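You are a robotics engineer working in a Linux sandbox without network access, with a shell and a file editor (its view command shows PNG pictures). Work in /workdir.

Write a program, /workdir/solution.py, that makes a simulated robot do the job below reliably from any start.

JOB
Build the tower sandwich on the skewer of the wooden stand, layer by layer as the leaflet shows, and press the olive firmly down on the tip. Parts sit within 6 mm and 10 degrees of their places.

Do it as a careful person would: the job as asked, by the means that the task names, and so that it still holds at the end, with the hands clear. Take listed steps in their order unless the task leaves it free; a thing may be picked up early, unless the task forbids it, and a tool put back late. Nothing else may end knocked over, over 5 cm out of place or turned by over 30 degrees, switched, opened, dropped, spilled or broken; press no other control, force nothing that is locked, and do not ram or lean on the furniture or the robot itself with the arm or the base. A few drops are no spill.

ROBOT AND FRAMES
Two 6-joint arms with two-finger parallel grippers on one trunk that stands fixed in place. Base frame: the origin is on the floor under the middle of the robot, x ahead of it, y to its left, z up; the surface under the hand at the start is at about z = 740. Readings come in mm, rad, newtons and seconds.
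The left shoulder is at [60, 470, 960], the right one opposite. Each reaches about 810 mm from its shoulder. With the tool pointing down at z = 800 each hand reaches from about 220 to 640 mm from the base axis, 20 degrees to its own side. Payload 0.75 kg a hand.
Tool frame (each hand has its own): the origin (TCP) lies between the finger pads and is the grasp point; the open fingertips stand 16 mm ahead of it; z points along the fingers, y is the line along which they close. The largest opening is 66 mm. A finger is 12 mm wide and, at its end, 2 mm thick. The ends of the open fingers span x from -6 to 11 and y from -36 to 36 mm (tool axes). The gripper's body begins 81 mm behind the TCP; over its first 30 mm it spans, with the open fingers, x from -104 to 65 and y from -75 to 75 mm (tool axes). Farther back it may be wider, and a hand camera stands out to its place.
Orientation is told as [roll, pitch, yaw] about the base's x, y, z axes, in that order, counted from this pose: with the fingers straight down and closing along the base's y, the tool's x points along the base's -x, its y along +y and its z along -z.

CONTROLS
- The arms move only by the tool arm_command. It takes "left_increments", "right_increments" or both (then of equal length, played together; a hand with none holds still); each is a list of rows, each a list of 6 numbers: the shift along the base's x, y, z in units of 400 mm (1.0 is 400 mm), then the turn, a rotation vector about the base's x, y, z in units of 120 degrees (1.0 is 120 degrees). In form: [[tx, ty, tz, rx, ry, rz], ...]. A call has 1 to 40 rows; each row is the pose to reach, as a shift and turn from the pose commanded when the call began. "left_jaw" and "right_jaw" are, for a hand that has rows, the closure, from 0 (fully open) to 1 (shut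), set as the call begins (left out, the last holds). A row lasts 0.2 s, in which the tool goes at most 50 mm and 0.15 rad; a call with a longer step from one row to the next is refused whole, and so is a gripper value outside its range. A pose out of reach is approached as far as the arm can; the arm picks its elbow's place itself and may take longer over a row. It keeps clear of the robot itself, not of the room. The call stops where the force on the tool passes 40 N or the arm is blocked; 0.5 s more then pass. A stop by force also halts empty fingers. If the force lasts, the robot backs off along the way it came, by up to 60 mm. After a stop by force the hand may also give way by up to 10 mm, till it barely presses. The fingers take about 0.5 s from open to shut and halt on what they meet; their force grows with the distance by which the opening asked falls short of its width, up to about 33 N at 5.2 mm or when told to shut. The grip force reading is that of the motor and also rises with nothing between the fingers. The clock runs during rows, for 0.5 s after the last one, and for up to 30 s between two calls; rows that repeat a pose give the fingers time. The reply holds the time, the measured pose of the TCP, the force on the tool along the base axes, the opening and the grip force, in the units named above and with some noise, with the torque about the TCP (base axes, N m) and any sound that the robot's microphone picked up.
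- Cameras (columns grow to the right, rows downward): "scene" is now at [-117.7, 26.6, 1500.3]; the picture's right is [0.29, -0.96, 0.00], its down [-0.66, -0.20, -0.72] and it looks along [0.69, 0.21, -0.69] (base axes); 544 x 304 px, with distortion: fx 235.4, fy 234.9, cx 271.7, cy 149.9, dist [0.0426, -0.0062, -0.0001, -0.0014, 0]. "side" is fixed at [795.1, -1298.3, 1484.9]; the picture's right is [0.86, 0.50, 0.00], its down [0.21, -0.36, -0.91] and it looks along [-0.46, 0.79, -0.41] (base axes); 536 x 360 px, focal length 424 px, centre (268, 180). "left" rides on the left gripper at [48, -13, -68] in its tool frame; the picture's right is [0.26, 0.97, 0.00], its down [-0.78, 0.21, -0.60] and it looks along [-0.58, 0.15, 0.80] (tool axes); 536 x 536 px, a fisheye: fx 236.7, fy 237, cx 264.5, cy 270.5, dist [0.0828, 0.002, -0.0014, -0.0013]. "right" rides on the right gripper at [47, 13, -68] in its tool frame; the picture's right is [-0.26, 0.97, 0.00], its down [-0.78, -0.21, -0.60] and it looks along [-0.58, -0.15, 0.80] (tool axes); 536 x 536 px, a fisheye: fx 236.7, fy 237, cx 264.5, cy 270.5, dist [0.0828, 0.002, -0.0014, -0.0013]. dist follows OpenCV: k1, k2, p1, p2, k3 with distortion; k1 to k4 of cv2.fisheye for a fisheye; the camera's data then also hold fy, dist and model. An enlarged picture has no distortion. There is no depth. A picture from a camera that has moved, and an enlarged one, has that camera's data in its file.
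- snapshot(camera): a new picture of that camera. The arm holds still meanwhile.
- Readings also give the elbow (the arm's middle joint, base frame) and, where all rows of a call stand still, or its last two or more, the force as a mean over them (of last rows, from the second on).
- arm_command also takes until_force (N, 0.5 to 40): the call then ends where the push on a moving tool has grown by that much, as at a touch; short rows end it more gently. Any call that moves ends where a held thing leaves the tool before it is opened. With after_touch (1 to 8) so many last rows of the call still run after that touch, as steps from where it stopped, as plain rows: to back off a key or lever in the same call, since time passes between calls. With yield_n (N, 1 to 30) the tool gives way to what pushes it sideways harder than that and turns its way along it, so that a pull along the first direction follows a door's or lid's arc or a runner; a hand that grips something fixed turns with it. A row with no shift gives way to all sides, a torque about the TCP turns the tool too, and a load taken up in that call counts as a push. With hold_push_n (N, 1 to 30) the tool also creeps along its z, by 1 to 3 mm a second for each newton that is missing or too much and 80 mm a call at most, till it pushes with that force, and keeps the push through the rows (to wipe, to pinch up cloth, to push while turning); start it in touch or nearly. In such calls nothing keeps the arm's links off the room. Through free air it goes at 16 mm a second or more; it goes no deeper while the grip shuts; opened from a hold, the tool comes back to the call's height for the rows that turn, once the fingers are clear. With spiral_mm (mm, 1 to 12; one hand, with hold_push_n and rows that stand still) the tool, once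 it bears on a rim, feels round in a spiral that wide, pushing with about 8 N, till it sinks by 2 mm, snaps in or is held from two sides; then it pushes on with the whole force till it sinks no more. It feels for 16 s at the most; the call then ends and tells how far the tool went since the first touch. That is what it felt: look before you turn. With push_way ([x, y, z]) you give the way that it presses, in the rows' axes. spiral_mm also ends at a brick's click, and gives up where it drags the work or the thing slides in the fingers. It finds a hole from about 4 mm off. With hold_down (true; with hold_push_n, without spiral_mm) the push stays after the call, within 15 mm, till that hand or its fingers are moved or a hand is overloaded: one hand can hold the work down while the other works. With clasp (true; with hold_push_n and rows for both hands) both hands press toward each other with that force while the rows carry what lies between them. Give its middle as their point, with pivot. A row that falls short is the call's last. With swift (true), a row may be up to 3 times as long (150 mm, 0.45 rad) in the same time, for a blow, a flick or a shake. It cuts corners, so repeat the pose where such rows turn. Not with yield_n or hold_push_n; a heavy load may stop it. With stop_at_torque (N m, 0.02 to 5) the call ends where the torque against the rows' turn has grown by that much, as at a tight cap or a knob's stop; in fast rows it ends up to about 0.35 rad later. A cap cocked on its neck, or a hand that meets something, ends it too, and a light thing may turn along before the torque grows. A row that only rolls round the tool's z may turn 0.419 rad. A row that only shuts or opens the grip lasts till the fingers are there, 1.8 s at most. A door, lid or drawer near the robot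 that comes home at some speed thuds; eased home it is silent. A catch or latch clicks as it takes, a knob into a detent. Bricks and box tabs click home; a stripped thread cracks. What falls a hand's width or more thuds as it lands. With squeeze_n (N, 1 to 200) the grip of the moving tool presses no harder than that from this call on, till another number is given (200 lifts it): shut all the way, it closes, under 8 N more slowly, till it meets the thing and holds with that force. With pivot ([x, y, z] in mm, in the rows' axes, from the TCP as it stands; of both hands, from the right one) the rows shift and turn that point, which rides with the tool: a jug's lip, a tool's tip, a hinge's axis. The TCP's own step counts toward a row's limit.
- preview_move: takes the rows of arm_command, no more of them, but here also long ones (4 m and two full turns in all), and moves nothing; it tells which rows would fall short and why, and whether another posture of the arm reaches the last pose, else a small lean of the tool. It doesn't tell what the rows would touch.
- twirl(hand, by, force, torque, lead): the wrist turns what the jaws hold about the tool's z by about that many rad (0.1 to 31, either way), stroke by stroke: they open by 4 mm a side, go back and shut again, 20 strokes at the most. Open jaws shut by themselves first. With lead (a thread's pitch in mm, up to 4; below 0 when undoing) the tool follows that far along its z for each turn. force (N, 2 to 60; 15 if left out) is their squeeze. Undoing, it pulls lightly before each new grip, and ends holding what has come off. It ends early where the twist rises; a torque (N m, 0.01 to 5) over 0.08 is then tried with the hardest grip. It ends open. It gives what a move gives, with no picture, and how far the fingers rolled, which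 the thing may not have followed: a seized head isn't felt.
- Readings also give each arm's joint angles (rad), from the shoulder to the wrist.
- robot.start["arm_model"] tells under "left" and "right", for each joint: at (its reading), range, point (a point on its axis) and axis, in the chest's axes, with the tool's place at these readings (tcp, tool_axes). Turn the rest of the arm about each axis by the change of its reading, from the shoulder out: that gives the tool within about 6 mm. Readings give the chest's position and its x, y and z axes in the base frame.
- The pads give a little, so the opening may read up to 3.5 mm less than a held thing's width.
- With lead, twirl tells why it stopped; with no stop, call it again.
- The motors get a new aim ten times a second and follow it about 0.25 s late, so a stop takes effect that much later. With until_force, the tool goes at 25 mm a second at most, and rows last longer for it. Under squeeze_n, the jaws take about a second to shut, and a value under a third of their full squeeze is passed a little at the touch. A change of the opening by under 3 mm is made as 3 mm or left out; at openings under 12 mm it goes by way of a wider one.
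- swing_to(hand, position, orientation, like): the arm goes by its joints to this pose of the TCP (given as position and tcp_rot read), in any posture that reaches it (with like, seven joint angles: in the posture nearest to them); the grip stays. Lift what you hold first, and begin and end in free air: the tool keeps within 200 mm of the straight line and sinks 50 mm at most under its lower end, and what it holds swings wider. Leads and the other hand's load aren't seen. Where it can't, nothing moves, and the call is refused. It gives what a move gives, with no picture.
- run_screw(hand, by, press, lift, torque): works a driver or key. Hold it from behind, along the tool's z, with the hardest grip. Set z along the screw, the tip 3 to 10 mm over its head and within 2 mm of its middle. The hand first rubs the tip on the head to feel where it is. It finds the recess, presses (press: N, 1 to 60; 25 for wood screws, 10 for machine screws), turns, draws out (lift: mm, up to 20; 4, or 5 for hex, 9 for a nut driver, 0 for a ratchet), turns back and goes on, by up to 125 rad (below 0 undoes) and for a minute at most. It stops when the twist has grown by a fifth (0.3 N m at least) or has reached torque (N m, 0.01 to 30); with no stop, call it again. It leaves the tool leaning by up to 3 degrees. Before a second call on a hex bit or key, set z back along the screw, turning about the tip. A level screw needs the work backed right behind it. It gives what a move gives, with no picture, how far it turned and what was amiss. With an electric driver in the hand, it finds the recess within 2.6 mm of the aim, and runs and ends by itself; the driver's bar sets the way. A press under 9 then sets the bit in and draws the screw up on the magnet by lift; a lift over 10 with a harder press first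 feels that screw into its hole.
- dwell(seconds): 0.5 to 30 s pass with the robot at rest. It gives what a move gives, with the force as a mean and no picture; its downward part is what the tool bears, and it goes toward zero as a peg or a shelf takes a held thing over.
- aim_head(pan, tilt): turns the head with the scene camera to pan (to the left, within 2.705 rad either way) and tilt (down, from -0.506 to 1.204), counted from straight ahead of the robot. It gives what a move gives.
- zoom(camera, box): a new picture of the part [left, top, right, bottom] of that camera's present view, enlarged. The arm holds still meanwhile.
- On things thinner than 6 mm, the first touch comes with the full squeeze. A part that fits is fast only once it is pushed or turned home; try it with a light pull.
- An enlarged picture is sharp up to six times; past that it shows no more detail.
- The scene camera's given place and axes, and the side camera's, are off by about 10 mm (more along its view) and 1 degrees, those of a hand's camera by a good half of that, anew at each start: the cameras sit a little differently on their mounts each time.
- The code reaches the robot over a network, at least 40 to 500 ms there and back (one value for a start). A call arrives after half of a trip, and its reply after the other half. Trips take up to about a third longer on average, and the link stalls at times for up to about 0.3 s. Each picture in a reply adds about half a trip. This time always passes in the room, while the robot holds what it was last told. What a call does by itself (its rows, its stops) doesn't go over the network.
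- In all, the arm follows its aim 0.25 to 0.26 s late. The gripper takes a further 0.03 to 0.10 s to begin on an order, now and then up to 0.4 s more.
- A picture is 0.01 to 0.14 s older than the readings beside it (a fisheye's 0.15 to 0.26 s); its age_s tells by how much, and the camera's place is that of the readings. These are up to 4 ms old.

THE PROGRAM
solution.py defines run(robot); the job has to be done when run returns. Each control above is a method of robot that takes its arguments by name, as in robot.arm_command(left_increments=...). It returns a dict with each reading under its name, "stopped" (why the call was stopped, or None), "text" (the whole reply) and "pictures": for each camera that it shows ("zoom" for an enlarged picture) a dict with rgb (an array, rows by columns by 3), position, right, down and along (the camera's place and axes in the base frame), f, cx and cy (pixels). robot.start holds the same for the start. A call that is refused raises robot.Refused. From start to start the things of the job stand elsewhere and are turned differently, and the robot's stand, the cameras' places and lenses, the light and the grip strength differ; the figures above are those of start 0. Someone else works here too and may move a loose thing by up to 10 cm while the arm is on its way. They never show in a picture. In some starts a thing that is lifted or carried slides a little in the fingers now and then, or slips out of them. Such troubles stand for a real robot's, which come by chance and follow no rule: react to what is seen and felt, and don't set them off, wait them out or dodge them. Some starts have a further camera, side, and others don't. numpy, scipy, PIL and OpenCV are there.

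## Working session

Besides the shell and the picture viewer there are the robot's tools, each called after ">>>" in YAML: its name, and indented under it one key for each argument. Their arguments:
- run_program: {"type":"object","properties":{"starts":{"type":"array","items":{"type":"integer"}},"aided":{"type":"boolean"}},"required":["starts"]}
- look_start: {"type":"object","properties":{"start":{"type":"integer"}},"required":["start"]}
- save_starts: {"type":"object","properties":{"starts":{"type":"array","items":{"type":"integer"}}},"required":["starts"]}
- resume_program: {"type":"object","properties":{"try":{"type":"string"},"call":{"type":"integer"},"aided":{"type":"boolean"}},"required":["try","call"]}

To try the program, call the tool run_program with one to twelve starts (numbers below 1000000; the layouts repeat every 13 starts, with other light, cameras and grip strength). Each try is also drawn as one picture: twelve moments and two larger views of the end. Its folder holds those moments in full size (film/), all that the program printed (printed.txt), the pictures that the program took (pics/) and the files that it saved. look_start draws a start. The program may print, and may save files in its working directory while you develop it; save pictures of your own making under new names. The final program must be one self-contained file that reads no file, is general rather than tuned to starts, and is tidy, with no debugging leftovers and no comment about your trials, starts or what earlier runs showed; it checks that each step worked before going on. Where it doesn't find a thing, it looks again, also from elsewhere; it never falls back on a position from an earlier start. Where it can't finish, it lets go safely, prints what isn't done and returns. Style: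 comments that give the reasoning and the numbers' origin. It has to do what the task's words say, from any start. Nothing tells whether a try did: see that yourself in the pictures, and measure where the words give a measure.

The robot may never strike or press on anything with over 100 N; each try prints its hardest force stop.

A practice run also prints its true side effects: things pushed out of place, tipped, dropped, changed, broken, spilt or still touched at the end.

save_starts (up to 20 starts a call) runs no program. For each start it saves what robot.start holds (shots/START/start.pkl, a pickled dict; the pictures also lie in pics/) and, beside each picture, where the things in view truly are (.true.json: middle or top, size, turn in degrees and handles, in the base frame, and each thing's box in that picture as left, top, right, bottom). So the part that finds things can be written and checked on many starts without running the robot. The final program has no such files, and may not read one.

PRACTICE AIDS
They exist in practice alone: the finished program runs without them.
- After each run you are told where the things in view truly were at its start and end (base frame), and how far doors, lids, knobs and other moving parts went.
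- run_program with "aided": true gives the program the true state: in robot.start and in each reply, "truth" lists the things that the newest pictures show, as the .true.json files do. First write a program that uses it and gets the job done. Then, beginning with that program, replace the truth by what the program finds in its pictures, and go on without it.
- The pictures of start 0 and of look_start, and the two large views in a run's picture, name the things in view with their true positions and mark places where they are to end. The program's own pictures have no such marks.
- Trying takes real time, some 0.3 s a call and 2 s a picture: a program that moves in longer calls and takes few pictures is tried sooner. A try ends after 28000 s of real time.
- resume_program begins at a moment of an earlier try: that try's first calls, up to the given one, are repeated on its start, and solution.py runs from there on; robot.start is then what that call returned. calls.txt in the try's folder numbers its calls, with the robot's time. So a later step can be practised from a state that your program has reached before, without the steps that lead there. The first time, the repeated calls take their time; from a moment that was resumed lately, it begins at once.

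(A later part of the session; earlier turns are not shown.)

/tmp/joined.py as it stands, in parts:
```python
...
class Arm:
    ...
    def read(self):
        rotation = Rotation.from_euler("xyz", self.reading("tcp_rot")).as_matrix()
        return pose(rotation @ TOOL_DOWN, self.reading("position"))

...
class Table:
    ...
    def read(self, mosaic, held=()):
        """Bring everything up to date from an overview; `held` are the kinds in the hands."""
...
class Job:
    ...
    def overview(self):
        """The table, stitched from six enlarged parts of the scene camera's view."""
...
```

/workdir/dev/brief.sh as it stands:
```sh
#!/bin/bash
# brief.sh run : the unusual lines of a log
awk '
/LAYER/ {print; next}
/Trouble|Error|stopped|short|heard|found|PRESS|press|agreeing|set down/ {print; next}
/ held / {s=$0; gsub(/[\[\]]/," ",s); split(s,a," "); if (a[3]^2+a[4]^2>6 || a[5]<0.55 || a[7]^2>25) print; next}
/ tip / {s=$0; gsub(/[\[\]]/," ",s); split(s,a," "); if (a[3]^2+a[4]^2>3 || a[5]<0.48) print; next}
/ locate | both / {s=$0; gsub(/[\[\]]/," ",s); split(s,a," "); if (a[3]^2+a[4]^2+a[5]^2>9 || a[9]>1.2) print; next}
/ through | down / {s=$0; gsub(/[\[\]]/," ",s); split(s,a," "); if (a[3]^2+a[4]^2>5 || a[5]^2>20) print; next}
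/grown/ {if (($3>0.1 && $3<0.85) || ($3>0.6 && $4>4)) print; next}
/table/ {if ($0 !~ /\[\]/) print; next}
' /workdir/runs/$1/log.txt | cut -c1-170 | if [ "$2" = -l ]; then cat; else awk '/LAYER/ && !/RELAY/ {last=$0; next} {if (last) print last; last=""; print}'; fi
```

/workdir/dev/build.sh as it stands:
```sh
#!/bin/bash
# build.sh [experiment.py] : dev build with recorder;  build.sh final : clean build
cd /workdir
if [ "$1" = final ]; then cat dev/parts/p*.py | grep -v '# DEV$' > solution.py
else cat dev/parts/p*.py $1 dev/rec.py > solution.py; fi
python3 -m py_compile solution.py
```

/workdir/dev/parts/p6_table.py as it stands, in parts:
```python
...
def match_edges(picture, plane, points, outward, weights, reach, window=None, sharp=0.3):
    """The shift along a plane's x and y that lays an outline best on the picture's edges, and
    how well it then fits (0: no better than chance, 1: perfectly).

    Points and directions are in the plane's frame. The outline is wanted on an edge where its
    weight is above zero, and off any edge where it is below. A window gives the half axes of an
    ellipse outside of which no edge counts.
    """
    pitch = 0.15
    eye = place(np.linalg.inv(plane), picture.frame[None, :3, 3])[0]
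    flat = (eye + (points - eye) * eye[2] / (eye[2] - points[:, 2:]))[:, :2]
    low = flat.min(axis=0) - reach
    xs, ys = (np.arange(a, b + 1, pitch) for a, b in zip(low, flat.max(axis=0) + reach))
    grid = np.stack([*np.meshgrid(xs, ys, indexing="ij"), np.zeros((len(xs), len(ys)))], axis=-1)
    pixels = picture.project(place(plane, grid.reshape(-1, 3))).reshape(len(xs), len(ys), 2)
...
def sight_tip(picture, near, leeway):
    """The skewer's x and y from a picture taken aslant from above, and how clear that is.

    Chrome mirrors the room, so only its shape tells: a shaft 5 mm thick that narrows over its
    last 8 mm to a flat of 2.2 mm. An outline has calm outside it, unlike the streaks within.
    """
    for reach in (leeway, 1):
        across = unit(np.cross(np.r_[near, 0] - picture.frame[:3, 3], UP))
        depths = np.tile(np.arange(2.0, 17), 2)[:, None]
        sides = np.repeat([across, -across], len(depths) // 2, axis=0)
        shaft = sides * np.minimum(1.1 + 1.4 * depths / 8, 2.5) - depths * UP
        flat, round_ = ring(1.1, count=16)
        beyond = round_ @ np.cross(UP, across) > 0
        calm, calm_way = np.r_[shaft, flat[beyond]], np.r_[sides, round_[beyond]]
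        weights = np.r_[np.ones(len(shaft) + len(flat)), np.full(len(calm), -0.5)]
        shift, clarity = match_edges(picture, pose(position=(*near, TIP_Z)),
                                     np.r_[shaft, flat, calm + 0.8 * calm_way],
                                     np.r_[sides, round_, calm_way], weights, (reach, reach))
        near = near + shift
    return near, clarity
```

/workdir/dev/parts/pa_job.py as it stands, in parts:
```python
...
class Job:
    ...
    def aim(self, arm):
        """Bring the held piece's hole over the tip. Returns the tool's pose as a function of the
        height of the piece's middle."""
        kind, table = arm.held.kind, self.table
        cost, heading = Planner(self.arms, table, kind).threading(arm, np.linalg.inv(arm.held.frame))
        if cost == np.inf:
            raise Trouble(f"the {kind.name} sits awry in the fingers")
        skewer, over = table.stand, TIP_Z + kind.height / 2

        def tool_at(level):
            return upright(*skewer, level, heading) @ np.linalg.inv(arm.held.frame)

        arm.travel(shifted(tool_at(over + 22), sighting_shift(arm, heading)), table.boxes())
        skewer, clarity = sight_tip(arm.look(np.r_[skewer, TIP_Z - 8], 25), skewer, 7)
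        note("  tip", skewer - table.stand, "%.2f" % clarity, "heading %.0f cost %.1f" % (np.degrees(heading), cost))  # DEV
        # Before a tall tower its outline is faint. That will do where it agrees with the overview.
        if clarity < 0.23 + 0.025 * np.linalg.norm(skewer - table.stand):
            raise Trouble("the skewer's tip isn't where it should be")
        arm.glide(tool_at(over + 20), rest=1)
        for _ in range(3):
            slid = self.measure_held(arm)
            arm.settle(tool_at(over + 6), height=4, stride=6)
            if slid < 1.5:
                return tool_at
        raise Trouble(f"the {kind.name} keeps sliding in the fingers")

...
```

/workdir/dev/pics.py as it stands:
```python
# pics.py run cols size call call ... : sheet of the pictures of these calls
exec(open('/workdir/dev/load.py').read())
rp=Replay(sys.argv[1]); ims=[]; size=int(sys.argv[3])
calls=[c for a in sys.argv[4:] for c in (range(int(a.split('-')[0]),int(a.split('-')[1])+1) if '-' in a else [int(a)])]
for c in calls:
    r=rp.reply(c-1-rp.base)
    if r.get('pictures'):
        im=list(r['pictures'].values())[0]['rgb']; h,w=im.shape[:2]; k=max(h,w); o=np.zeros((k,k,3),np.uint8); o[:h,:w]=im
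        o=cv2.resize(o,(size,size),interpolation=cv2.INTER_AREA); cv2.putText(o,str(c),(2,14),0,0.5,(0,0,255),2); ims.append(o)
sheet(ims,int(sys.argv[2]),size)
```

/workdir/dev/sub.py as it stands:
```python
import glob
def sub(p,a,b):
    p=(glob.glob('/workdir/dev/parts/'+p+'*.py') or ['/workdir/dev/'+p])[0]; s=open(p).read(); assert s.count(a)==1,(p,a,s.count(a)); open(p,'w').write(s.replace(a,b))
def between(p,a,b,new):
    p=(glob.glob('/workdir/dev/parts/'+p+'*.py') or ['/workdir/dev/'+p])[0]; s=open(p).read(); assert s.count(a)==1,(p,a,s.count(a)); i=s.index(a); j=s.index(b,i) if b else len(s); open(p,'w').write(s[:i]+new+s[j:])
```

```bash
cd /workdir && cat > /tmp/e1.py <<'E'
exec(open('/workdir/dev/sub.py').read())
sub('p6','weights, (reach, reach))','weights, (reach, reach), sharp=0.6)')
sub('p6','''ellipse outside of which no edge counts.''','''ellipse outside of which no edge counts. A change by the share `sharp` in a mm is a clear edge.''')
sub('pa','''        # Before a tall tower its outline is faint. That will do where it agrees with the overview.
        if clarity < 0.23 + 0.025 * np.linalg.norm(skewer - table.stand):
''','''        if clarity < 0.27:
''')
sub('pa','25), skewer, 7)','25), skewer, 4.5)')
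E
python3 /tmp/e1.py; sed -n '/^ 207/,/^ 250/p' runs/020_start11/log.txt | cut -c1-150; grep -h -B4 "held \[ *-[3-9]" runs/019*/log.txt runs/020*/log.txt runs/018*/log.txt runs/017*/log.txt | grep -E "LAYER|held|at grip" | cut -c1-120; python3 dev/pics.py 020_start11 4 400 207-216
```

```text
 207   grown? 0.97 0.4 [24.32  0.59  0.67]
 207 table 2 [405.95  58.91] 1.0 17 []
 207 LAYER 3 cheddar at (671, -201, 744) tilt 0.00 right lean -0.66 cost 3.2 heading -169 
 210   locate [ 0.28 -0.87 -0.03] [-0.  0.  1.] 0.56
 210     both [ 0.28 -0.86 -0.04] [-0.  0.  1.] 0.42
 212   at grip [ 0.74 -0.33  0.26 -0.08 -0.11 -0.13]
 215   held [-0.6  0.7] 0.78 swing 1.7 0.74 width 36.7 4.6
 215 <run_path>.Trouble: the cheddar sits awry in the fingers < advance:1934 thread:1849 aim:1826
 224   grown? 0.00 12.4 [24.38  0.58  0.66]
 224 table 2 [405.94  58.91] 1.0 16 []
 224   set down at [400.41 -75.   756.5 ] 180
 239   grown? 0.00 12.5 [24.27  0.58  0.66]
 239   found cheddar at (400, -76, 756) tilt 0.00
 239 table 2 [405.93  58.91] 1.0 17 []
 239 LAYER 3 cheddar at (400, -76, 756) tilt 0.00 right lean -0.75 cost 0.5 heading 180 
 242   locate [ 0.08  0.17 -0.03] [-0.  0.  1.] 1.21
 242     both [ 0.1   0.15 -0.03] [-0.  0.  1.] 0.62
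 244   at grip [ 0.45 -0.87 -0.35  0.26  0.06 -0.18]
 247   held [0.45 1.15] 0.79 swing 1.7 0.81 width 37.1 3.7
 250   tip [ 0.85 -0.35] 0.53 heading -88 cost 0.7
 491 LAYER 10 cheddar at (593, 20, 756) tilt 0.00 left lean -0.75 cost 7.5 heading 174 
 496   at grip [ 0.75 -0.44 -0.56 -0.25 -0.09  0.  ]
 499   held [-6.45  0.1 ] 0.79 swing 1.7 0.81 width 37.3 3.9
 296 LAYER 5 large toast at (697, 404, 746) tilt 0.00 left lean -0.75 cost 2.8 heading 117 
 300   at grip [-1.05 -0.55  0.36 -0.08  0.17  0.07]
 303   held [-3.6   0.55] 0.62 swing 1.2 0.63 width 46.8 3.5
 275 LAYER 5 large toast at (672, 379, 746) tilt 0.00 left lean -0.7 cost 2.8 heading 159 
 280   at grip [ 0.97  0.3   0.58  0.01 -0.29  0.17]
 283   held [-3.    0.55] 0.64 swing 1.2 0.70 width 46.8 4.0
 424 LAYER 10 cheddar at (607, 77, 756) tilt 0.00 left lean -0.7 cost 6.4 heading 136 
 428   at grip [-0.64 -0.52 -1.29 -0.    0.1  -0.  ]
 431   held [-7.95  0.25] 0.79 swing 1.7 0.79 width 36.4 5.1
 344 LAYER 5 large toast at (701, 515, 746) tilt 0.00 left lean -0.66 cost 5.1 heading -156 
 351   at grip [ 0.44  1.67  2.16  0.46 -0.04  0.05]
 354   held [-6.75  1.  ] 0.57 swing 14.5 0.65 width 49.4 2.7
 419 LAYER 10 cheddar at (591, 19, 756) tilt 0.00 left lean -0.75 cost 7.7 heading 173 
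 424   at grip [-0.25 -0.11  0.39  0.02 -0.11  0.09]
 427   held [-6.    1.15] 0.80 swing 1.6 0.80 width 37.6 3.3
```

```bash
cd /workdir && dev/build.sh
```

```text
(no output)
```

>>> run_program:
  starts: [1,6,7,9,12]

```text
start 1: the program ran to its end; ended at 1223 s after 744 calls; force stops 0; side effects: none; picture: runs/021_start1/film.png
truly, at the start (base frame, mm): wooden skewer stand middle [384.0, 118.0, 874.0], turned -81.0 degrees; large toast square middle [672.0, 383.0, 746.0], turned 153.0 degrees; chicken patty middle [573.0, 295.0, 758.0], turned 19.0 degrees; cheddar square middle [377.0, -94.0, 756.0], turned 174.0 degrees; tomato round middle [588.0, -286.0, 756.0], turned 63.0 degrees; large toast square middle [582.0, 508.0, 758.0], turned -30.0 degrees; omelette square middle [465.0, 245.0, 757.0], turned -91.0 degrees; sausage round middle [497.0, -244.0, 757.0], turned 85.0 degrees; tomato round middle [541.0, -163.0, 756.0], turned -103.0 degrees; medium toast square middle [449.0, 336.0, 758.0], turned -108.0 degrees; cheddar square middle [575.0, 133.0, 756.0], turned -136.0 degrees; sausage round middle [429.0, -257.0, 757.0], turned 173.0 degrees; cucumber round middle [335.0, -239.0, 756.0], turned -141.0 degrees; medium toast square middle [445.0, 519.0, 758.0], turned 51.0 degrees; cucumber round middle [335.0, -166.0, 756.0], turned 122.0 degrees; small toast square middle [296.0, 421.0, 757.0], turned -126.0 degrees
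truly, at the end (base frame, mm): wooden skewer stand middle [384.0, 118.0, 874.0], turned -81.0 degrees; large toast square middle [383.0, 120.0, 821.0], turned 96.0 degrees; chicken patty middle [383.0, 118.0, 791.0], turned -25.0 degrees; cheddar square middle [384.0, 119.0, 874.0], turned 98.0 degrees; tomato round middle [384.0, 117.0, 811.0], turned 175.0 degrees; large toast square middle [383.0, 119.0, 778.0], turned -83.0 degrees; omelette square middle [383.0, 119.0, 833.0], turned -85.0 degrees; sausage round middle [385.0, 118.0, 883.0], turned -151.0 degrees; tomato round middle [384.0, 119.0, 853.0], turned -19.0 degrees; medium toast square middle [384.0, 120.0, 863.0], turned -82.0 degrees; cheddar square middle [384.0, 119.0, 802.0], turned -85.0 degrees; sausage round middle [384.0, 118.0, 843.0], turned 150.0 degrees; cucumber round middle [383.0, 118.0, 893.0], turned 142.0 degrees; medium toast square middle [384.0, 119.0, 904.0], turned 96.0 degrees; cucumber round middle [384.0, 117.0, 914.0], turned 28.0 degrees; small toast square middle [384.0, 117.0, 953.0], turned 96.0 degrees
All layers are on the skewer, and the olive has snapped home.
real 1102 s {'arm_command': 752, 'aim_head': 0, 'dwell': 1, 'snapshot': 76, 'zoom': 166} cpu 105 MB 753

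start 6: the program ran to its end; ended at 1329 s after 757 calls; force stops 0; side effects: none; picture: runs/021_start6/film.png
truly, at the start (base frame, mm): wooden skewer stand middle [450.0, -2.0, 874.0], turned -115.0 degrees; large toast square middle [600.0, 293.0, 758.0], turned -89.0 degrees; chicken patty middle [608.0, 86.0, 758.0], turned -121.0 degrees; cheddar square middle [438.0, -141.0, 756.0], turned -174.0 degrees; tomato round middle [372.0, -368.0, 756.0], turned 56.0 degrees; large toast square middle [625.0, 472.0, 758.0], turned -50.0 degrees; omelette square middle [506.0, 197.0, 757.0], turned -90.0 degrees; sausage round middle [511.0, -356.0, 757.0], turned -128.0 degrees; tomato round middle [628.0, -223.0, 756.0], turned 165.0 degrees; medium toast square middle [505.0, 292.0, 758.0], turned -89.0 degrees; cheddar square middle [748.0, -283.0, 744.0], turned 32.0 degrees; sausage round middle [465.0, -275.0, 757.0], turned 64.0 degrees; cucumber round middle [655.0, -339.0, 756.0], turned 10.0 degrees; medium toast square middle [426.0, 390.0, 758.0], turned -109.0 degrees; cucumber round middle [381.0, -265.0, 756.0], turned 86.0 degrees; small toast square middle [405.0, 236.0, 758.0], turned 133.0 degrees
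truly, at the end (base frame, mm): wooden skewer stand middle [450.0, -2.0, 874.0], turned -115.0 degrees; large toast square middle [450.0, -3.0, 821.0], turned -25.0 degrees; chicken patty middle [448.0, -1.0, 791.0], turned 160.0 degrees; cheddar square middle [449.0, -4.0, 802.0], turned -116.0 degrees; tomato round middle [449.0, -1.0, 811.0], turned -12.0 degrees; large toast square middle [448.0, -1.0, 778.0], turned -113.0 degrees; omelette square middle [449.0, -2.0, 833.0], turned -25.0 degrees; sausage round middle [448.0, -3.0, 883.0], turned 26.0 degrees; tomato round middle [450.0, -1.0, 853.0], turned -94.0 degrees; medium toast square middle [449.0, -3.0, 904.0], turned -26.0 degrees; cheddar square middle [449.0, -3.0, 874.0], turned 64.0 degrees; sausage round middle [449.0, -2.0, 843.0], turned -52.0 degrees; cucumber round middle [450.0, -3.0, 893.0], turned 121.0 degrees; medium toast square middle [450.0, -2.0, 863.0], turned -26.0 degrees; cucumber round middle [449.0, -1.0, 914.0], turned 147.0 degrees; small toast square middle [449.0, -1.0, 925.0], turned -116.0 degrees
All layers are on the skewer, and the olive has snapped home.
real 1177 s {'arm_command': 809, 'aim_head': 1, 'dwell': 0, 'snapshot': 82, 'zoom': 176} cpu 105 MB 752

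start 7: the program ran to its end; ended at 1164 s after 743 calls; force stops 0; side effects: none; picture: runs/021_start7/film.png
truly, at the start (base frame, mm): wooden skewer stand middle [450.0, 90.0, 874.0], turned -90.0 degrees; large toast square middle [560.0, 340.0, 758.0], turned -90.0 degrees; chicken patty middle [586.0, 137.0, 758.0], turned -80.0 degrees; cheddar square middle [309.0, 65.0, 756.0], turned -17.0 degrees; tomato round middle [627.0, -315.0, 754.0], turned 72.0 degrees; large toast square middle [549.0, 493.0, 758.0], turned -87.0 degrees; omelette square middle [400.0, 233.0, 757.0], turned -42.0 degrees; sausage round middle [370.0, -195.0, 757.0], turned 26.0 degrees; tomato round middle [556.0, -184.0, 756.0], turned -137.0 degrees; medium toast square middle [301.0, 431.0, 758.0], turned 35.0 degrees; cheddar square middle [644.0, -204.0, 751.0], turned -75.0 degrees; sausage round middle [557.0, -315.0, 757.0], turned -13.0 degrees; cucumber round middle [436.0, -163.0, 756.0], turned -68.0 degrees; medium toast square middle [460.0, 399.0, 758.0], turned -54.0 degrees; cucumber round middle [331.0, -310.0, 756.0], turned -65.0 degrees; small toast square middle [301.0, 348.0, 758.0], turned -4.0 degrees
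truly, at the end (base frame, mm): wooden skewer stand middle [450.0, 90.0, 874.0], turned -90.0 degrees; large toast square middle [448.0, 91.0, 821.0], turned -93.0 degrees; chicken patty middle [449.0, 91.0, 791.0], turned -15.0 degrees; cheddar square middle [451.0, 89.0, 802.0], turned 88.0 degrees; tomato round middle [450.0, 91.0, 811.0], turned 155.0 degrees; large toast square middle [449.0, 91.0, 778.0], turned -92.0 degrees; omelette square middle [450.0, 89.0, 833.0], turned 86.0 degrees; sausage round middle [449.0, 91.0, 843.0], turned 151.0 degrees; tomato round middle [450.0, 90.0, 853.0], turned -44.0 degrees; medium toast square middle [450.0, 92.0, 863.0], turned 89.0 degrees; cheddar square middle [450.0, 89.0, 874.0], turned -11.0 degrees; sausage round middle [450.0, 88.0, 883.0], turned -63.0 degrees; cucumber round middle [451.0, 89.0, 914.0], turned -31.0 degrees; medium toast square middle [451.0, 89.0, 904.0], turned 179.0 degrees; cucumber round middle [451.0, 89.0, 893.0], turned -143.0 degrees; small toast square middle [451.0, 89.0, 953.0], turned -2.0 degrees
All layers are on the skewer, and the olive has snapped home.
real 1069 s {'arm_command': 726, 'aim_head': 0, 'dwell': 0, 'snapshot': 76, 'zoom': 163} cpu 103 MB 753

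start 9: the program ran to its end; ended at 1532 s after 925 calls; force stops 0; side effects: none; picture: runs/021_start9/film.png
truly, at the start (base frame, mm): wooden skewer stand middle [500.0, 140.0, 874.0], turned -90.0 degrees; large toast square middle [642.0, 382.0, 758.0], turned 165.0 degrees; chicken patty middle [610.0, 295.0, 758.0], turned -84.0 degrees; cheddar square middle [469.0, -292.0, 756.0], turned 165.0 degrees; tomato round middle [626.0, -144.0, 756.0], turned 5.0 degrees; large toast square middle [633.0, 516.0, 758.0], turned -121.0 degrees; omelette square middle [515.0, 295.0, 757.0], turned -91.0 degrees; sausage round middle [682.0, -266.0, 752.0], turned 20.0 degrees; tomato round middle [598.0, -269.0, 756.0], turned 79.0 degrees; medium toast square middle [473.0, 386.0, 758.0], turned -117.0 degrees; cheddar square middle [623.0, 130.0, 756.0], turned -63.0 degrees; sausage round middle [515.0, -110.0, 757.0], turned -86.0 degrees; cucumber round middle [509.0, -194.0, 756.0], turned 128.0 degrees; medium toast square middle [523.0, 536.0, 758.0], turned 60.0 degrees; cucumber round middle [418.0, -138.0, 756.0], turned -82.0 degrees; small toast square middle [403.0, 280.0, 758.0], turned -84.0 degrees
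truly, at the end (base frame, mm): wooden skewer stand middle [500.0, 140.0, 874.0], turned -90.0 degrees; large toast square middle [500.0, 140.0, 821.0], turned 89.0 degrees; chicken patty middle [499.0, 140.0, 791.0], turned -102.0 degrees; cheddar square middle [499.0, 141.0, 874.0], turned 178.0 degrees; tomato round middle [499.0, 140.0, 853.0], turned 42.0 degrees; large toast square middle [500.0, 139.0, 778.0], turned 88.0 degrees; omelette square middle [500.0, 140.0, 833.0], turned -90.0 degrees; sausage round middle [499.0, 140.0, 883.0], turned 162.0 degrees; tomato round middle [500.0, 140.0, 811.0], turned -172.0 degrees; medium toast square middle [499.0, 140.0, 904.0], turned -2.0 degrees; cheddar square middle [500.0, 140.0, 802.0], turned -2.0 degrees; sausage round middle [501.0, 141.0, 843.0], turned -81.0 degrees; cucumber round middle [500.0, 140.0, 914.0], turned -120.0 degrees; medium toast square middle [500.0, 140.0, 863.0], turned -2.0 degrees; cucumber round middle [499.0, 140.0, 893.0], turned -45.0 degrees; small toast square middle [499.0, 139.0, 925.0], turned 178.0 degrees
Layer 11: the right arm stopped in row 13 (right hand): the held thing left the tool; the commanded pose is now the measured one.
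All layers are on the skewer, and the olive has snapped home.
real 1305 s {'arm_command': 909, 'aim_head': 0, 'dwell': 1, 'snapshot': 80, 'zoom': 184} cpu 128 MB 752

start 12: the program ran to its end; ended at 1241 s after 761 calls; force stops 0; side effects: none; picture: runs/021_start12/film.png
truly, at the start (base frame, mm): wooden skewer stand middle [470.0, 19.0, 874.0], turned 9.0 degrees; large toast square middle [758.0, 320.0, 746.0], turned 49.0 degrees; chicken patty middle [640.0, 191.0, 758.0], turned 99.0 degrees; cheddar square middle [477.0, -126.0, 756.0], turned 103.0 degrees; tomato round middle [540.0, -359.0, 756.0], turned -136.0 degrees; large toast square middle [657.0, 431.0, 758.0], turned -119.0 degrees; omelette square middle [529.0, 178.0, 757.0], turned -58.0 degrees; sausage round middle [463.0, -362.0, 757.0], turned -148.0 degrees; tomato round middle [610.0, -210.0, 756.0], turned -91.0 degrees; medium toast square middle [446.0, 278.0, 758.0], turned -97.0 degrees; cheddar square middle [645.0, 70.0, 756.0], turned -180.0 degrees; sausage round middle [680.0, -300.0, 753.0], turned -53.0 degrees; cucumber round middle [534.0, -230.0, 756.0], turned 123.0 degrees; medium toast square middle [513.0, 469.0, 758.0], turned 114.0 degrees; cucumber round middle [399.0, -222.0, 756.0], turned 70.0 degrees; small toast square middle [369.0, 332.0, 758.0], turned 129.0 degrees
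truly, at the end (base frame, mm): wooden skewer stand middle [470.0, 19.0, 874.0], turned 9.0 degrees; large toast square middle [471.0, 18.0, 821.0], turned 5.0 degrees; chicken patty middle [471.0, 17.0, 791.0], turned 137.0 degrees; cheddar square middle [470.0, 17.0, 802.0], turned 98.0 degrees; tomato round middle [470.0, 18.0, 811.0], turned -88.0 degrees; large toast square middle [470.0, 17.0, 778.0], turned 96.0 degrees; omelette square middle [470.0, 18.0, 833.0], turned -173.0 degrees; sausage round middle [469.0, 19.0, 843.0], turned -82.0 degrees; tomato round middle [471.0, 19.0, 853.0], turned -51.0 degrees; medium toast square middle [470.0, 18.0, 863.0], turned -84.0 degrees; cheddar square middle [470.0, 19.0, 874.0], turned 99.0 degrees; sausage round middle [469.0, 19.0, 883.0], turned -31.0 degrees; cucumber round middle [469.0, 18.0, 914.0], turned 161.0 degrees; medium toast square middle [469.0, 18.0, 904.0], turned 95.0 degrees; cucumber round middle [468.0, 18.0, 893.0], turned 116.0 degrees; small toast square middle [470.0, 19.0, 925.0], turned -83.0 degrees
All layers are on the skewer, and the olive has snapped home.
real 1128 s {'arm_command': 770, 'aim_head': 0, 'dwell': 0, 'snapshot': 78, 'zoom': 171} cpu 104 MB 753
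```

```bash
cd /workdir; for r in 1 6 7 9 12; do echo == $r; dev/brief.sh 021_start$r | grep -v "  press" | cut -c1-130; done
```

```text
== 1
  71 agreeing 66 61
 133 agreeing 153 137
 202 LAYER 3 cheddar at (569, 131, 756) tilt 0.00 left lean -0.7 cost 2.4 heading 129 
 204   locate [ 0.26 -1.38 -0.02] [-0.  0.  1.] 1.43
 265 LAYER 5 large toast at (668, 380, 746) tilt 0.00 left lean -0.7 cost 1.6 heading 147 
 272   held [-3.75  1.  ] 0.58 swing 2.2 0.79 width 47.0 3.2
 420 LAYER 10 cheddar at (370, -96, 756) tilt 0.00 left lean -0.66 cost 4.8 heading 162 
 428   held [-4.95  0.85] 0.72 swing 1.7 0.84 width 37.4 3.6
 635 LAYER 17 small toast at (292, 420, 757) tilt 0.61 left lean -0.7 cost 1.8 heading -48 
 642   held [0.6 0.4] 0.64 swing 5.1 0.77 width 29.3 3.1
 694 LAYER 19 olive at (592, 8, 765) tilt 0.00 left lean -0.7 cost 0.9 heading 128 
 724 PRESS left 80 -0.09
 734   [heard: snap]
== 6
  70 agreeing 67 33
 132 agreeing 149 85
 234 LAYER 4 tomato at (377, -366, 757) tilt 0.00 right lean -0.75 cost 0.2 heading -20 
 248   through [0.89 0.27 4.7 ]
 295 LAYER 6 omelette at (506, 200, 758) tilt 0.00 left lean -0.75 cost 0.3 heading 91 
 326   grown? 0.84 3.0 [56.56  0.39  1.01]
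 424 LAYER 10 cheddar at (752, -278, 744) tilt 0.00 right lean -0.75 cost 3.7 heading -154 
 433   tip [ 1.1 -1.6] 0.40 heading -116 cost 1.2
 481 LAYER 12 cucumber at (661, -335, 756) tilt 0.00 right lean -0.75 cost 0.2 heading 163 
 483   locate [ 0.45 -0.1  -0.03] [-0.  0.  1.] 1.23
 576 LAYER 15 small toast at (405, 239, 758) tilt 0.00 left lean -0.7 cost 0.1 heading 43 
 606 table 15 [452.19   0.82] 63.5 3 ['olive']
 608   found olive at (620, -11, 765) tilt 0.00
 700 LAYER 19 olive at (620, -11, 765) tilt 0.00 right lean -0.75 cost 1.9 heading -132 
 702   locate [ 2.17 -3.52 -0.  ] [ 0. -0.  1.] 0.10
 702     both [ 2.17 -3.5  -0.03] [-0. -0.  1.] 0.33
 710   tip [-0.25 -0.55] 0.41 heading -172 cost 0.0
 730 PRESS right 190 -0.07
 746   [heard: snap]
== 7
  70 agreeing 65 62
 129 agreeing 156 135
 199 LAYER 3 cheddar at (308, 61, 756) tilt 0.00 left lean -0.7 cost 1.1 heading 73 
 213   through [-0.42  0.9   5.46]
 231 LAYER 4 tomato at (625, -323, 753) tilt 0.39 right lean -0.87 cost 0.7 heading 173 
 248   through [0.64 2.79 2.54]
 295 LAYER 6 omelette at (401, 228, 758) tilt 0.00 left lean -0.75 cost 0.3 heading 48 
 309   through [-1.33  0.32  5.41]
 420 LAYER 10 cheddar at (641, -211, 751) tilt 0.24 right lean -0.87 cost 2.6 heading -170 
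 428   held [-1.95  0.25] 0.70 swing 7.3 0.78 width 37.3 3.7
 659 LAYER 18 cherry tomato at (407, -66, 763) tilt 0.00 left lean -0.7 cost 0.0 heading 146 
 669   tip [ 0.05 -0.85] 0.46 heading -180 cost 0.0
 689 LAYER 19 olive at (595, -15, 765) tilt 0.00 right lean -0.75 cost 1.5 heading -130 
 718 PRESS left 90 -0.08
 733   [heard: snap]
== 9
  70 agreeing 57 53
 132 agreeing 136 122
 139 LAYER 1 cheddar at (621, 129, 756) tilt 0.00 left lean 0.6 cost 14.5 heading -58 RELAY
 148   set down at [473.59   0.   756.5 ] -20
 161   found cheddar at (475, -1, 756) tilt 0.00
 226 LAYER 3 cheddar at (475, -1, 756) tilt 0.00 left lean -0.75 cost 0.3 heading 161 
 229   locate [-0.63 -1.25 -0.03] [-0.  0.  1.] 1.27
 261 LAYER 4 tomato at (595, -270, 757) tilt 0.00 right lean -0.7 cost 6.0 heading 165 RELAY
 269   set down at [473.59   0.   756.5 ] -100
 283   found tomato at (473, 1, 757) tilt 0.00
 346 LAYER 6 omelette at (514, 294, 758) tilt 0.00 left lean -0.75 cost 0.3 heading 90 
 377 LAYER 7 sausage at (512, -111, 757) tilt 0.00 right lean -0.7 cost 6.0 heading -91 RELAY
 383   set down at [473.59   0.   757.  ] -100
 396   found sausage at (473, -2, 757) tilt 0.00
 396 LAYER 7 sausage at (473, -2, 757) tilt 0.00 left lean -0.75 cost 0.2 heading 163 
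 428 LAYER 8 tomato at (623, -145, 757) tilt 0.00 right lean -0.7 cost 6.1 heading -125 RELAY
 434   set down at [473.59   0.   756.5 ] -100
 449   found tomato at (475, 1, 757) tilt 0.00
 482 LAYER 9 medium toast at (524, 534, 758) tilt 0.00 left lean -0.75 cost 0.3 heading 149 
 512 LAYER 10 cheddar at (465, -293, 756) tilt 0.00 right lean -0.7 cost 6.1 heading 164 RELAY
 519   set down at [473.59   0.   756.5 ] -100
 533   found cheddar at (474, 2, 756) tilt 0.00
 533 LAYER 10 cheddar at (474, 2, 756) tilt 0.00 left lean -0.75 cost 0.3 heading 171 
 564 LAYER 11 sausage at (679, -268, 752) tilt 0.36 right lean -0.8 cost 7.0 heading -179 RELAY
 573   set down at [473.59   0.   757.  ] -90
 575   [arm_command stopped: stopped in row 13 (right hand): the held thing left the tool; the commanded pose is now the measured 
 575 <run_path>.Trouble: the right arm stopped in row 13 (right hand): the held thing left the tool; the commanded pose is now the
 583   found sausage at (515, -27, 757) tilt 0.00
 583 LAYER 11 sausage at (515, -27, 757) tilt 0.00 left lean -0.75 cost 1.2 heading 170 
 586   locate [-0.45 -0.82 -0.04] [-0.  0.  1.] 1.46
 645 LAYER 13 medium toast at (473, 385, 758) tilt 0.00 left lean -0.7 cost 0.1 heading 63 
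 678 LAYER 14 cucumber at (506, -195, 756) tilt 0.00 right lean -0.7 cost 6.0 heading 172 RELAY
 685   set down at [473.59   0.   756.5 ] -100
 699   found cucumber at (473, 3, 756) tilt 0.00
 699 LAYER 14 cucumber at (473, 3, 756) tilt 0.00 left lean -0.7 cost 0.0 heading 161 
 702   locate [ 0.17 -0.9  -0.04] [-0.  0.  1.] 1.22
 715   through [-1.4   1.31 -4.62]
 819 LAYER 18 cherry tomato at (403, 34, 763) tilt 0.00 left lean -0.7 cost 0.0 heading -173 
 849 LAYER 19 olive at (656, -53, 765) tilt 0.00 right lean -0.8 cost 8.2 heading -137 RELAY
 851   locate [ 3.39 -1.95 -0.01] [-0. -0.  1.] 0.16
 851     both [ 3.39 -1.88 -0.04] [-0. -0.  1.] 0.37
 856   set down at [398.59  75.   765.5 ] -150
 872   found olive at (397, 76, 765) tilt 0.00
 872 LAYER 19 olive at (397, 76, 765) tilt 0.00 left lean -0.7 cost 0.0 heading 179 
 901 PRESS left 190 -0.08
 914   [heard: snap]
== 12
  71 agreeing 73 51
 132 agreeing 167 121
 170 LAYER 2 chicken patty at (635, 192, 758) tilt 0.00 left lean -0.75 cost 0.2 heading 127 
 180   tip [-0.1  -0.55] 0.47 heading 164 cost 0.0
 205 LAYER 3 cheddar at (474, -125, 756) tilt 0.00 right lean -0.87 cost 1.0 heading -167 
 215   tip [-0.1  -0.25] 0.45 heading -172 cost 0.4
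 267 LAYER 5 large toast at (752, 321, 746) tilt 0.00 left lean -0.75 cost 3.1 heading 145 
 275   held [-3.75 -0.05] 0.61 swing 1.2 0.83 width 47.5 3.5
 424 LAYER 10 cheddar at (641, 71, 756) tilt 0.00 left lean -0.66 cost 7.0 heading 168 
 432   held [-5.25 -0.65] 0.77 swing 1.7 0.81 width 37.2 3.8
 551 LAYER 14 cucumber at (532, -230, 756) tilt 0.00 right lean -0.7 cost 0.0 heading 169 
 554   locate [-0.13 -0.25 -0.03] [-0.  0.  1.] 1.21
 705 LAYER 19 olive at (607, -51, 765) tilt 0.00 right lean -0.7 cost 0.5 heading -132 
 719   tip [-0.25 -0.4 ] 0.44 heading -156 cost 0.0
 738 PRESS left 90 -0.07
 751   [heard: snap]
```

View /workdir/runs/021_start7/film.png

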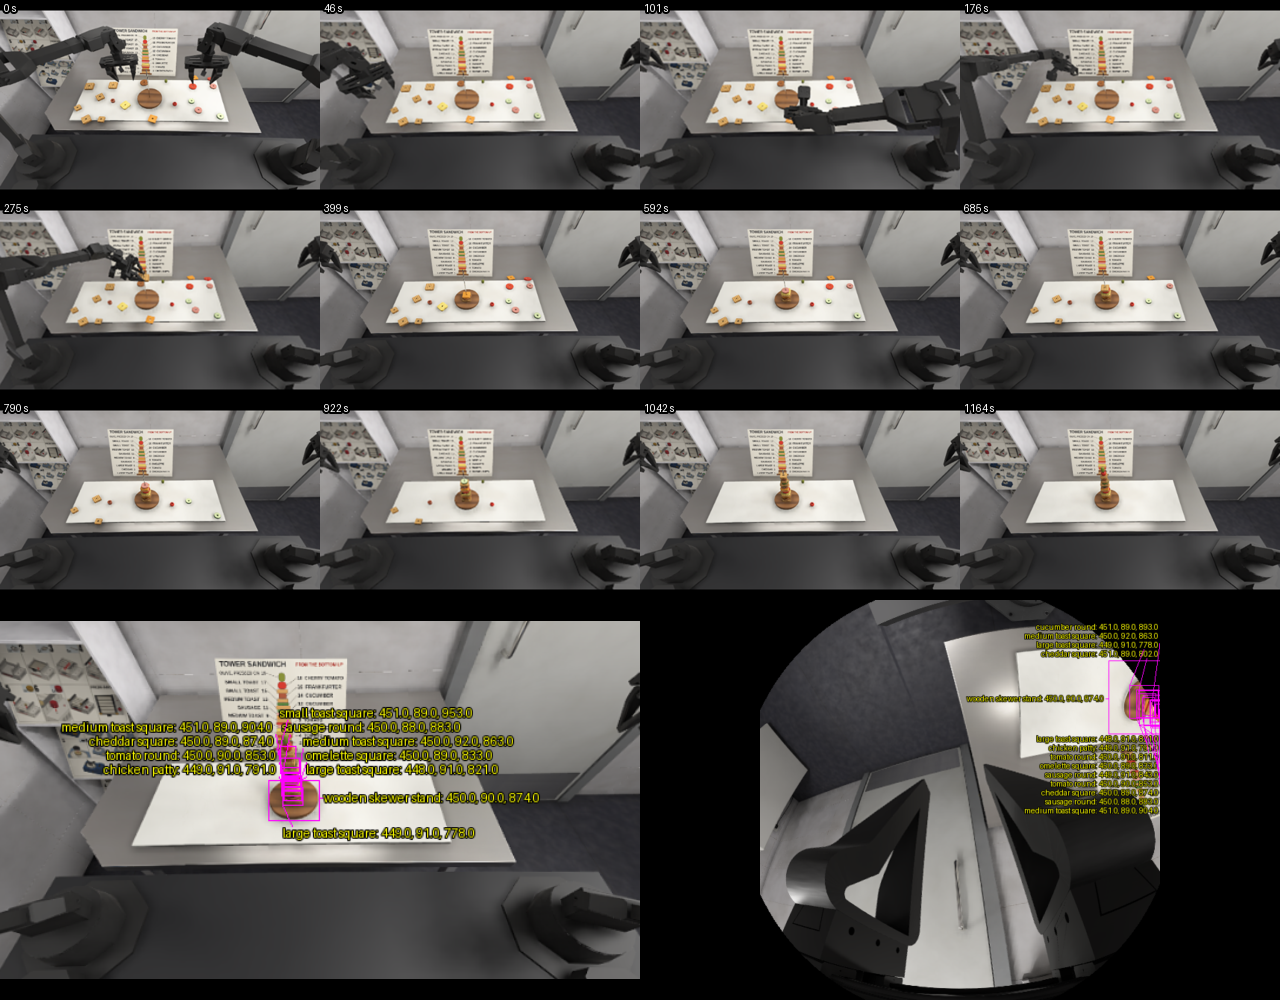

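```bash
cd /workdir && sed -n '/^ 420/,/^ 451/p' runs/021_start7/log.txt | cut -c1-150; python3 dev/pics.py 021_start7 4 400 421-445
```

```text
 420   grown? 1.00 0.6 [35.11  0.51  0.88]
 420 table 9 [449.83  85.04] 87.5 10 []
 420 LAYER 10 cheddar at (641, -211, 751) tilt 0.24 right lean -0.87 cost 2.6 heading -170 
 423   locate [ 0.35 -0.44 -0.49] [0.25 0.04 0.97] 0.47
 423     both [ 0.37 -0.43 -0.48] [0.25 0.03 0.97] 0.41
 425   at grip [ 0.26 -0.47 -0.25  0.1  -0.12 -0.31]
 428   held [-1.95  0.25] 0.70 swing 7.3 0.78 width 37.3 3.7
 431   tip [ 0.35 -0.1 ] 0.51 heading -100 cost 20.8
 433   held [0.3  0.55] 0.69 swing -0.0 0.00 width 37.3 3.4
 438   through [-0.36  0.18  1.01]
 439   held [ 0.3  -0.05] 0.68 swing -0.0 0.00 width 37.3 3.6
 442   down [-0.41 -0.18 -0.5 ] [-16.6, -16.9, 2.0] 37.4
 453   grown? 1.00 0.3 [34.61  0.72  1.03]
 453 table 10 [449.8   85.03] 87.5 9 []
 453 LAYER 11 sausage at (554, -321, 757) tilt 0.00 right lean -0.87 cost 0.7 heading -95 
 455   locate [-0.65 -0.39 -0.02] [-0.  0.  1.] 1.00
 455     both [-0.58 -0.32 -0.01] [-0.  0.  1.] 0.56
 457   at grip [ 0.48  0.49 -0.09  0.16 -0.31 -0.07]
 460   held [0.15 0.4 ] 0.74 swing 1.5 0.85 width 40.0 3.9
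 463   tip [ 0.35 -0.4 ] 0.65 heading -144 cost 0.0
 465   held [-0.15 -0.05] 0.71 swing 0.0 0.00 width 40.0 4.1
 467   through [-0.83 -0.54 -1.02]
 468   held [-0.   0.4] 0.71 swing 0.0 0.00 width 40.0 4.2
 471   down [-0.84 -1.07  0.06] [-9.4, -18.4, 3.5] 40.0
 483   grown? 0.99 0.2 [8.92 0.36 0.93]
 483 table 11 [449.8   85.03] 87.5 8 []
 483 LAYER 12 cucumber at (328, -314, 756) tilt 0.00 right lean -0.87 cost 0.7 heading -26 
 485   locate [-0.22 -0.13 -0.03] [-0.  0.  1.] 0.88
 485     both [-0.19 -0.14 -0.02] [-0.  0.  1.] 0.67
 487   at grip [-0.48  0.61 -0.36 -0.03 -0.07  0.15]
 490   held [0.15 0.25] 0.67 swing 0.3 0.85 width 35.1 4.8
 492   tip [ 0.35 -0.1 ] 0.63 heading -104 cost 0.0
 494   held [-0.3  0.4] 0.70 swing -0.0 0.00 width 35.1 5.1
 497   through [ 0.33 -0.84 -0.21]
 498   held [-0.15  0.1 ] 0.71 swing -0.0 0.00 width 35.1 4.8
 501   down [-0.03 -0.25 -0.46] [-6.4, -8.0, 3.1] 35.1
 512   grown? 0.98 0.2 [79.94  0.22  0.98]
 512 table 12 [449.79  85.03] 87.5 7 []
 512 LAYER 13 medium toast at (462, 394, 758) tilt 0.00 left lean -0.7 cost 0.1 heading -145 
 514   locate [ 0.36 -0.51 -0.02] [-0.  0.  1.] 0.42
 514     both [ 0.33 -0.46 -0.01] [-0.  0.  1.] 0.33
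 516   at grip [ 0.85  0.77 -0.19  0.13 -0.23  0.03]
 519   held [-1.35  0.1 ] 0.69 swing 1.2 0.87 width 38.3 3.7
 522   tip [-0.1   0.65] 0.68 heading 88 cost 0.1
 524   held [0.   0.85] 0.62 swing -0.0 0.00 width 38.3 3.6
 527   through [-0.99 -0.81 -0.14]
 528   held [ 0.45 -0.2 ] 0.61 swing -0.0 0.00 width 38.3 3.3
 531   down [0.41 0.07 0.26] [3.0, -1.3, 4.5] 38.3
 542   grown? 1.00 0.4 [34.45  0.52  0.89]
 542 table 13 [449.78  85.01] 87.5 6 []
 542 LAYER 14 cucumber at (434, -168, 756) tilt 0.00 right lean -0.87 cost 0.7 heading 176 
 545   locate [-0.95 -0.69 -0.03] [-0.  0.  1.] 1.02
 545     both [-0.77 -0.7  -0.02] [-0.  0.  1.] 0.72
 547   at grip [-0.82 -0.4   0.51  0.03  0.21 -0.07]
 550   held [-0.15  0.4 ] 0.72 swing 0.3 0.71 width 34.9 5.7
 552   tip [ 0.35 -0.4 ] 0.65 heading -148 cost 0.0
 554   held [-0.   0.1] 0.61 swing 0.0 0.00 width 34.9 5.4
 558   through [-0.71 -1.    0.59]
 559   held [-0.    0.25] 0.68 swing 0.0 0.00 width 34.9 5.7
 562   down [ 0.17 -0.28  1.75] [-4.5, -9.7, 2.5] 34.9
 574   grown? 1.00 0.2 [79.72  0.22  0.98]
 574 table 14 [449.78  85.03] 87.5 5 []
 574 LAYER 15 small toast at (381, 501, 758) tilt 0.00 left lean -0.7 cost 0.1 heading 39 
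 576   locate [-0.04  0.47 -0.03] [-0.  0.  1.] 0.62
 576     both [-0.02  0.42 -0.03] [-0.  0.  1.] 0.33
 578   at grip [-0.59 -0.45  0.54  0.07  0.28  0.05]
 581   held [0.45 1.  ] 0.64 swing 2.2 0.84 width 28.6 3.9
 583   tip [-0.25  0.95] 0.66 heading 88 cost 0.1
 585   held [ 0.9  -0.35] 0.62 swing 0.0 0.00 width 28.6 4.3
 587   through [0.06 0.13 0.72]
 588   held [-0.   -0.05] 0.63 swing 0.0 0.00 width 28.6 4.5
 591   down [-0.83  0.46 -0.96] [-5.8, 4.7, 4.2] 28.6
 602   grown? 1.00 0.0 [32.92  0.55  0.83]
 602 table 15 [449.75  85.05] 87.5 4 []
 602 LAYER 16 frankfurter at (431, 308, 760) tilt 0.00 left lean -0.7 cost 0.0 heading 100 
 604   locate [0.16 0.63 0.05] [ 0. -0.  1.] 0.80
 604     both [0.13 0.17 0.03] [ 0. -0.  1.] 0.43
 607   at grip [ 0.37 -1.24 -0.7  -0.16 -0.01  0.03]
 610   held [0.15 0.7 ] 0.70 swing 0.1 0.67 width 20.2 5.6
 613   tip [ 0.05 -0.7 ] 0.58 heading -180 cost 0.0
 615   held [-0.15 -0.65] 0.63 swing 0.0 0.00 width 20.2 4.9
 617   through [-1.11  1.6   3.06]
 618   held [-0.15  0.1 ] 0.67 swing 0.0 0.00 width 20.2 5.5
 620   down [-0.19 -0.22  0.12] [0.4, -0.3, 4.6] 20.2
 632   grown? 1.00 0.4 [13.64  0.6   0.59]
 632 table 16 [449.75  85.05] 87.5 3 []
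 632 LAYER 17 small toast at (302, 344, 758) tilt 0.00 left lean -0.7 cost 0.1 heading 86 
 634   locate [ 0.09  0.25 -0.03] [-0.  0.  1.] 0.58
 634     both [ 0.1   0.21 -0.03] [-0.  0.  1.] 0.44
 636   at grip [-0.8   1.15  0.47 -0.02 -0.11  0.05]
 639   held [0.9 1. ] 0.59 swing 1.2 0.87 width 28.8 3.8
 641   tip [-0.25  0.8 ] 0.68 heading 88 cost 0.1
 643   held [-0.15 -0.05] 0.57 swing 0.0 0.00 width 28.8 4.2
 645   through [-1.19 -1.05  1.56]
 646   held [ 0.15 -0.2 ] 0.57 swing 0.0 0.00 width 28.8 3.8
 648   down [ 0.4  -0.3  -0.07] [-0.2, 0.1, 4.7] 28.8
 659   grown? 0.99 0.0 [33.17  0.55  0.82]
 659 table 17 [449.76  85.05] 87.5 2 []
 659 LAYER 18 cherry tomato at (407, -66, 763) tilt 0.00 left lean -0.7 cost 0.0 heading 146 
 662   locate [-0.29 -0.08 -0.04] [-0.  0.  1.] 0.22
 662     both [-0.27 -0.07 -0.03] [-0.  0.  1.] 0.19
 664   at grip [-1.08  0.69  0.59  0.01  0.06 -0.2 ]
 667   held [0.3 0.1] 0.76 swing 1.0 0.85 width 24.1 5.2
 669   tip [ 0.05 -0.85] 0.46 heading -180 cost 0.0
 671   held [-0.3 -0.2] 0.70 swing -0.0 0.00 width 24.1 5.3
 674   through [-0.29  0.02 -0.07]
 675   held [ 0.15 -0.05] 0.68 swing -0.0 0.00 width 24.1 5.0
 677   down [0.77 0.23 0.67] [1.5, -2.1, 5.1] 24.1
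 689   grown? 1.00 0.0 [4.27 0.8  0.75]
 689 table 18 [449.74  85.05] 87.5 1 []
 689 LAYER 19 olive at (595, -15, 765) tilt 0.00 right lean -0.75 cost 1.5 heading -130 
 691   locate [ 2.71 -1.12  0.  ] [ 0. -0.  1.] 0.09
 691     both [ 2.7  -1.08 -0.02] [ 0. -0.  1.] 0.26
 693   at grip [-0.01  1.23 -0.75  0.07 -0.24  0.39]
 696   held [-0.35  0.9 ] 0.70 swing 0.0 0.00 width 17.6 5.1
 698   tip [ 0.35 -0.4 ] 0.48 heading -112 cost 0.5
 700   held [-0.2 -0.3] 0.68 swing 0.0 0.00 width 17.6 5.2
 705   through [ 0.49  0.76 -0.98]
 706   held [0.1 0.3] 0.65 swing 0.0 0.00 width 17.6 4.9
 707   down [0.41 0.06 0.41] [10.6, 13.5, 2.1] 17.6
 718   grown? 1.00 0.4 [66.92  0.64  0.47]
 718 table 19 [449.78  85.1 ] 87.5 0 []
 718 PRESS left 90 -0.08
 721   press [-0.44  0.19  2.49] [0.79, -1.8, 4.24]
 722   press [ 0.87  0.31 -1.18] [-5.35, 1.81, 2.74]
 723   press [ 0.68 -0.3  -1.54] [5.01, -0.53, 6.55]
 724   press [ 0.34 -0.35 -1.78] [4.85, -1.0, 8.01]
 725   press [ 0.23 -0.37 -1.88] [1.51, 0.12, 8.09]
 726   press [-0.9  -0.65 -1.77] [3.8, -1.18, 10.27]
 727   press [ 0.59  0.04 -1.41] [-6.46, 2.96, 8.59]
 728   press [ 0.41 -0.29 -1.66] [6.08, -1.88, 13.94]
 729   press [-1.46 -1.16 -2.48] [2.71, -1.51, 14.31]
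 730   press [-1.99 -1.85 -3.38] [-4.51, 0.42, 12.81]
 731   press [-1.85 -1.89 -3.41] [-2.98, -1.71, 16.34]
 732   press [-1.31 -1.25 -3.51] [-2.15, -3.7, 18.79]
 733   [heard: snap]
 733   press [ 0.85  0.44 -2.9 ] [-8.71, 1.98, 19.62]
 743   grown? 1.00 0.2 [66.96  0.63  0.49]
 743 table 19 [449.82  85.15] 87.5 0 []
```

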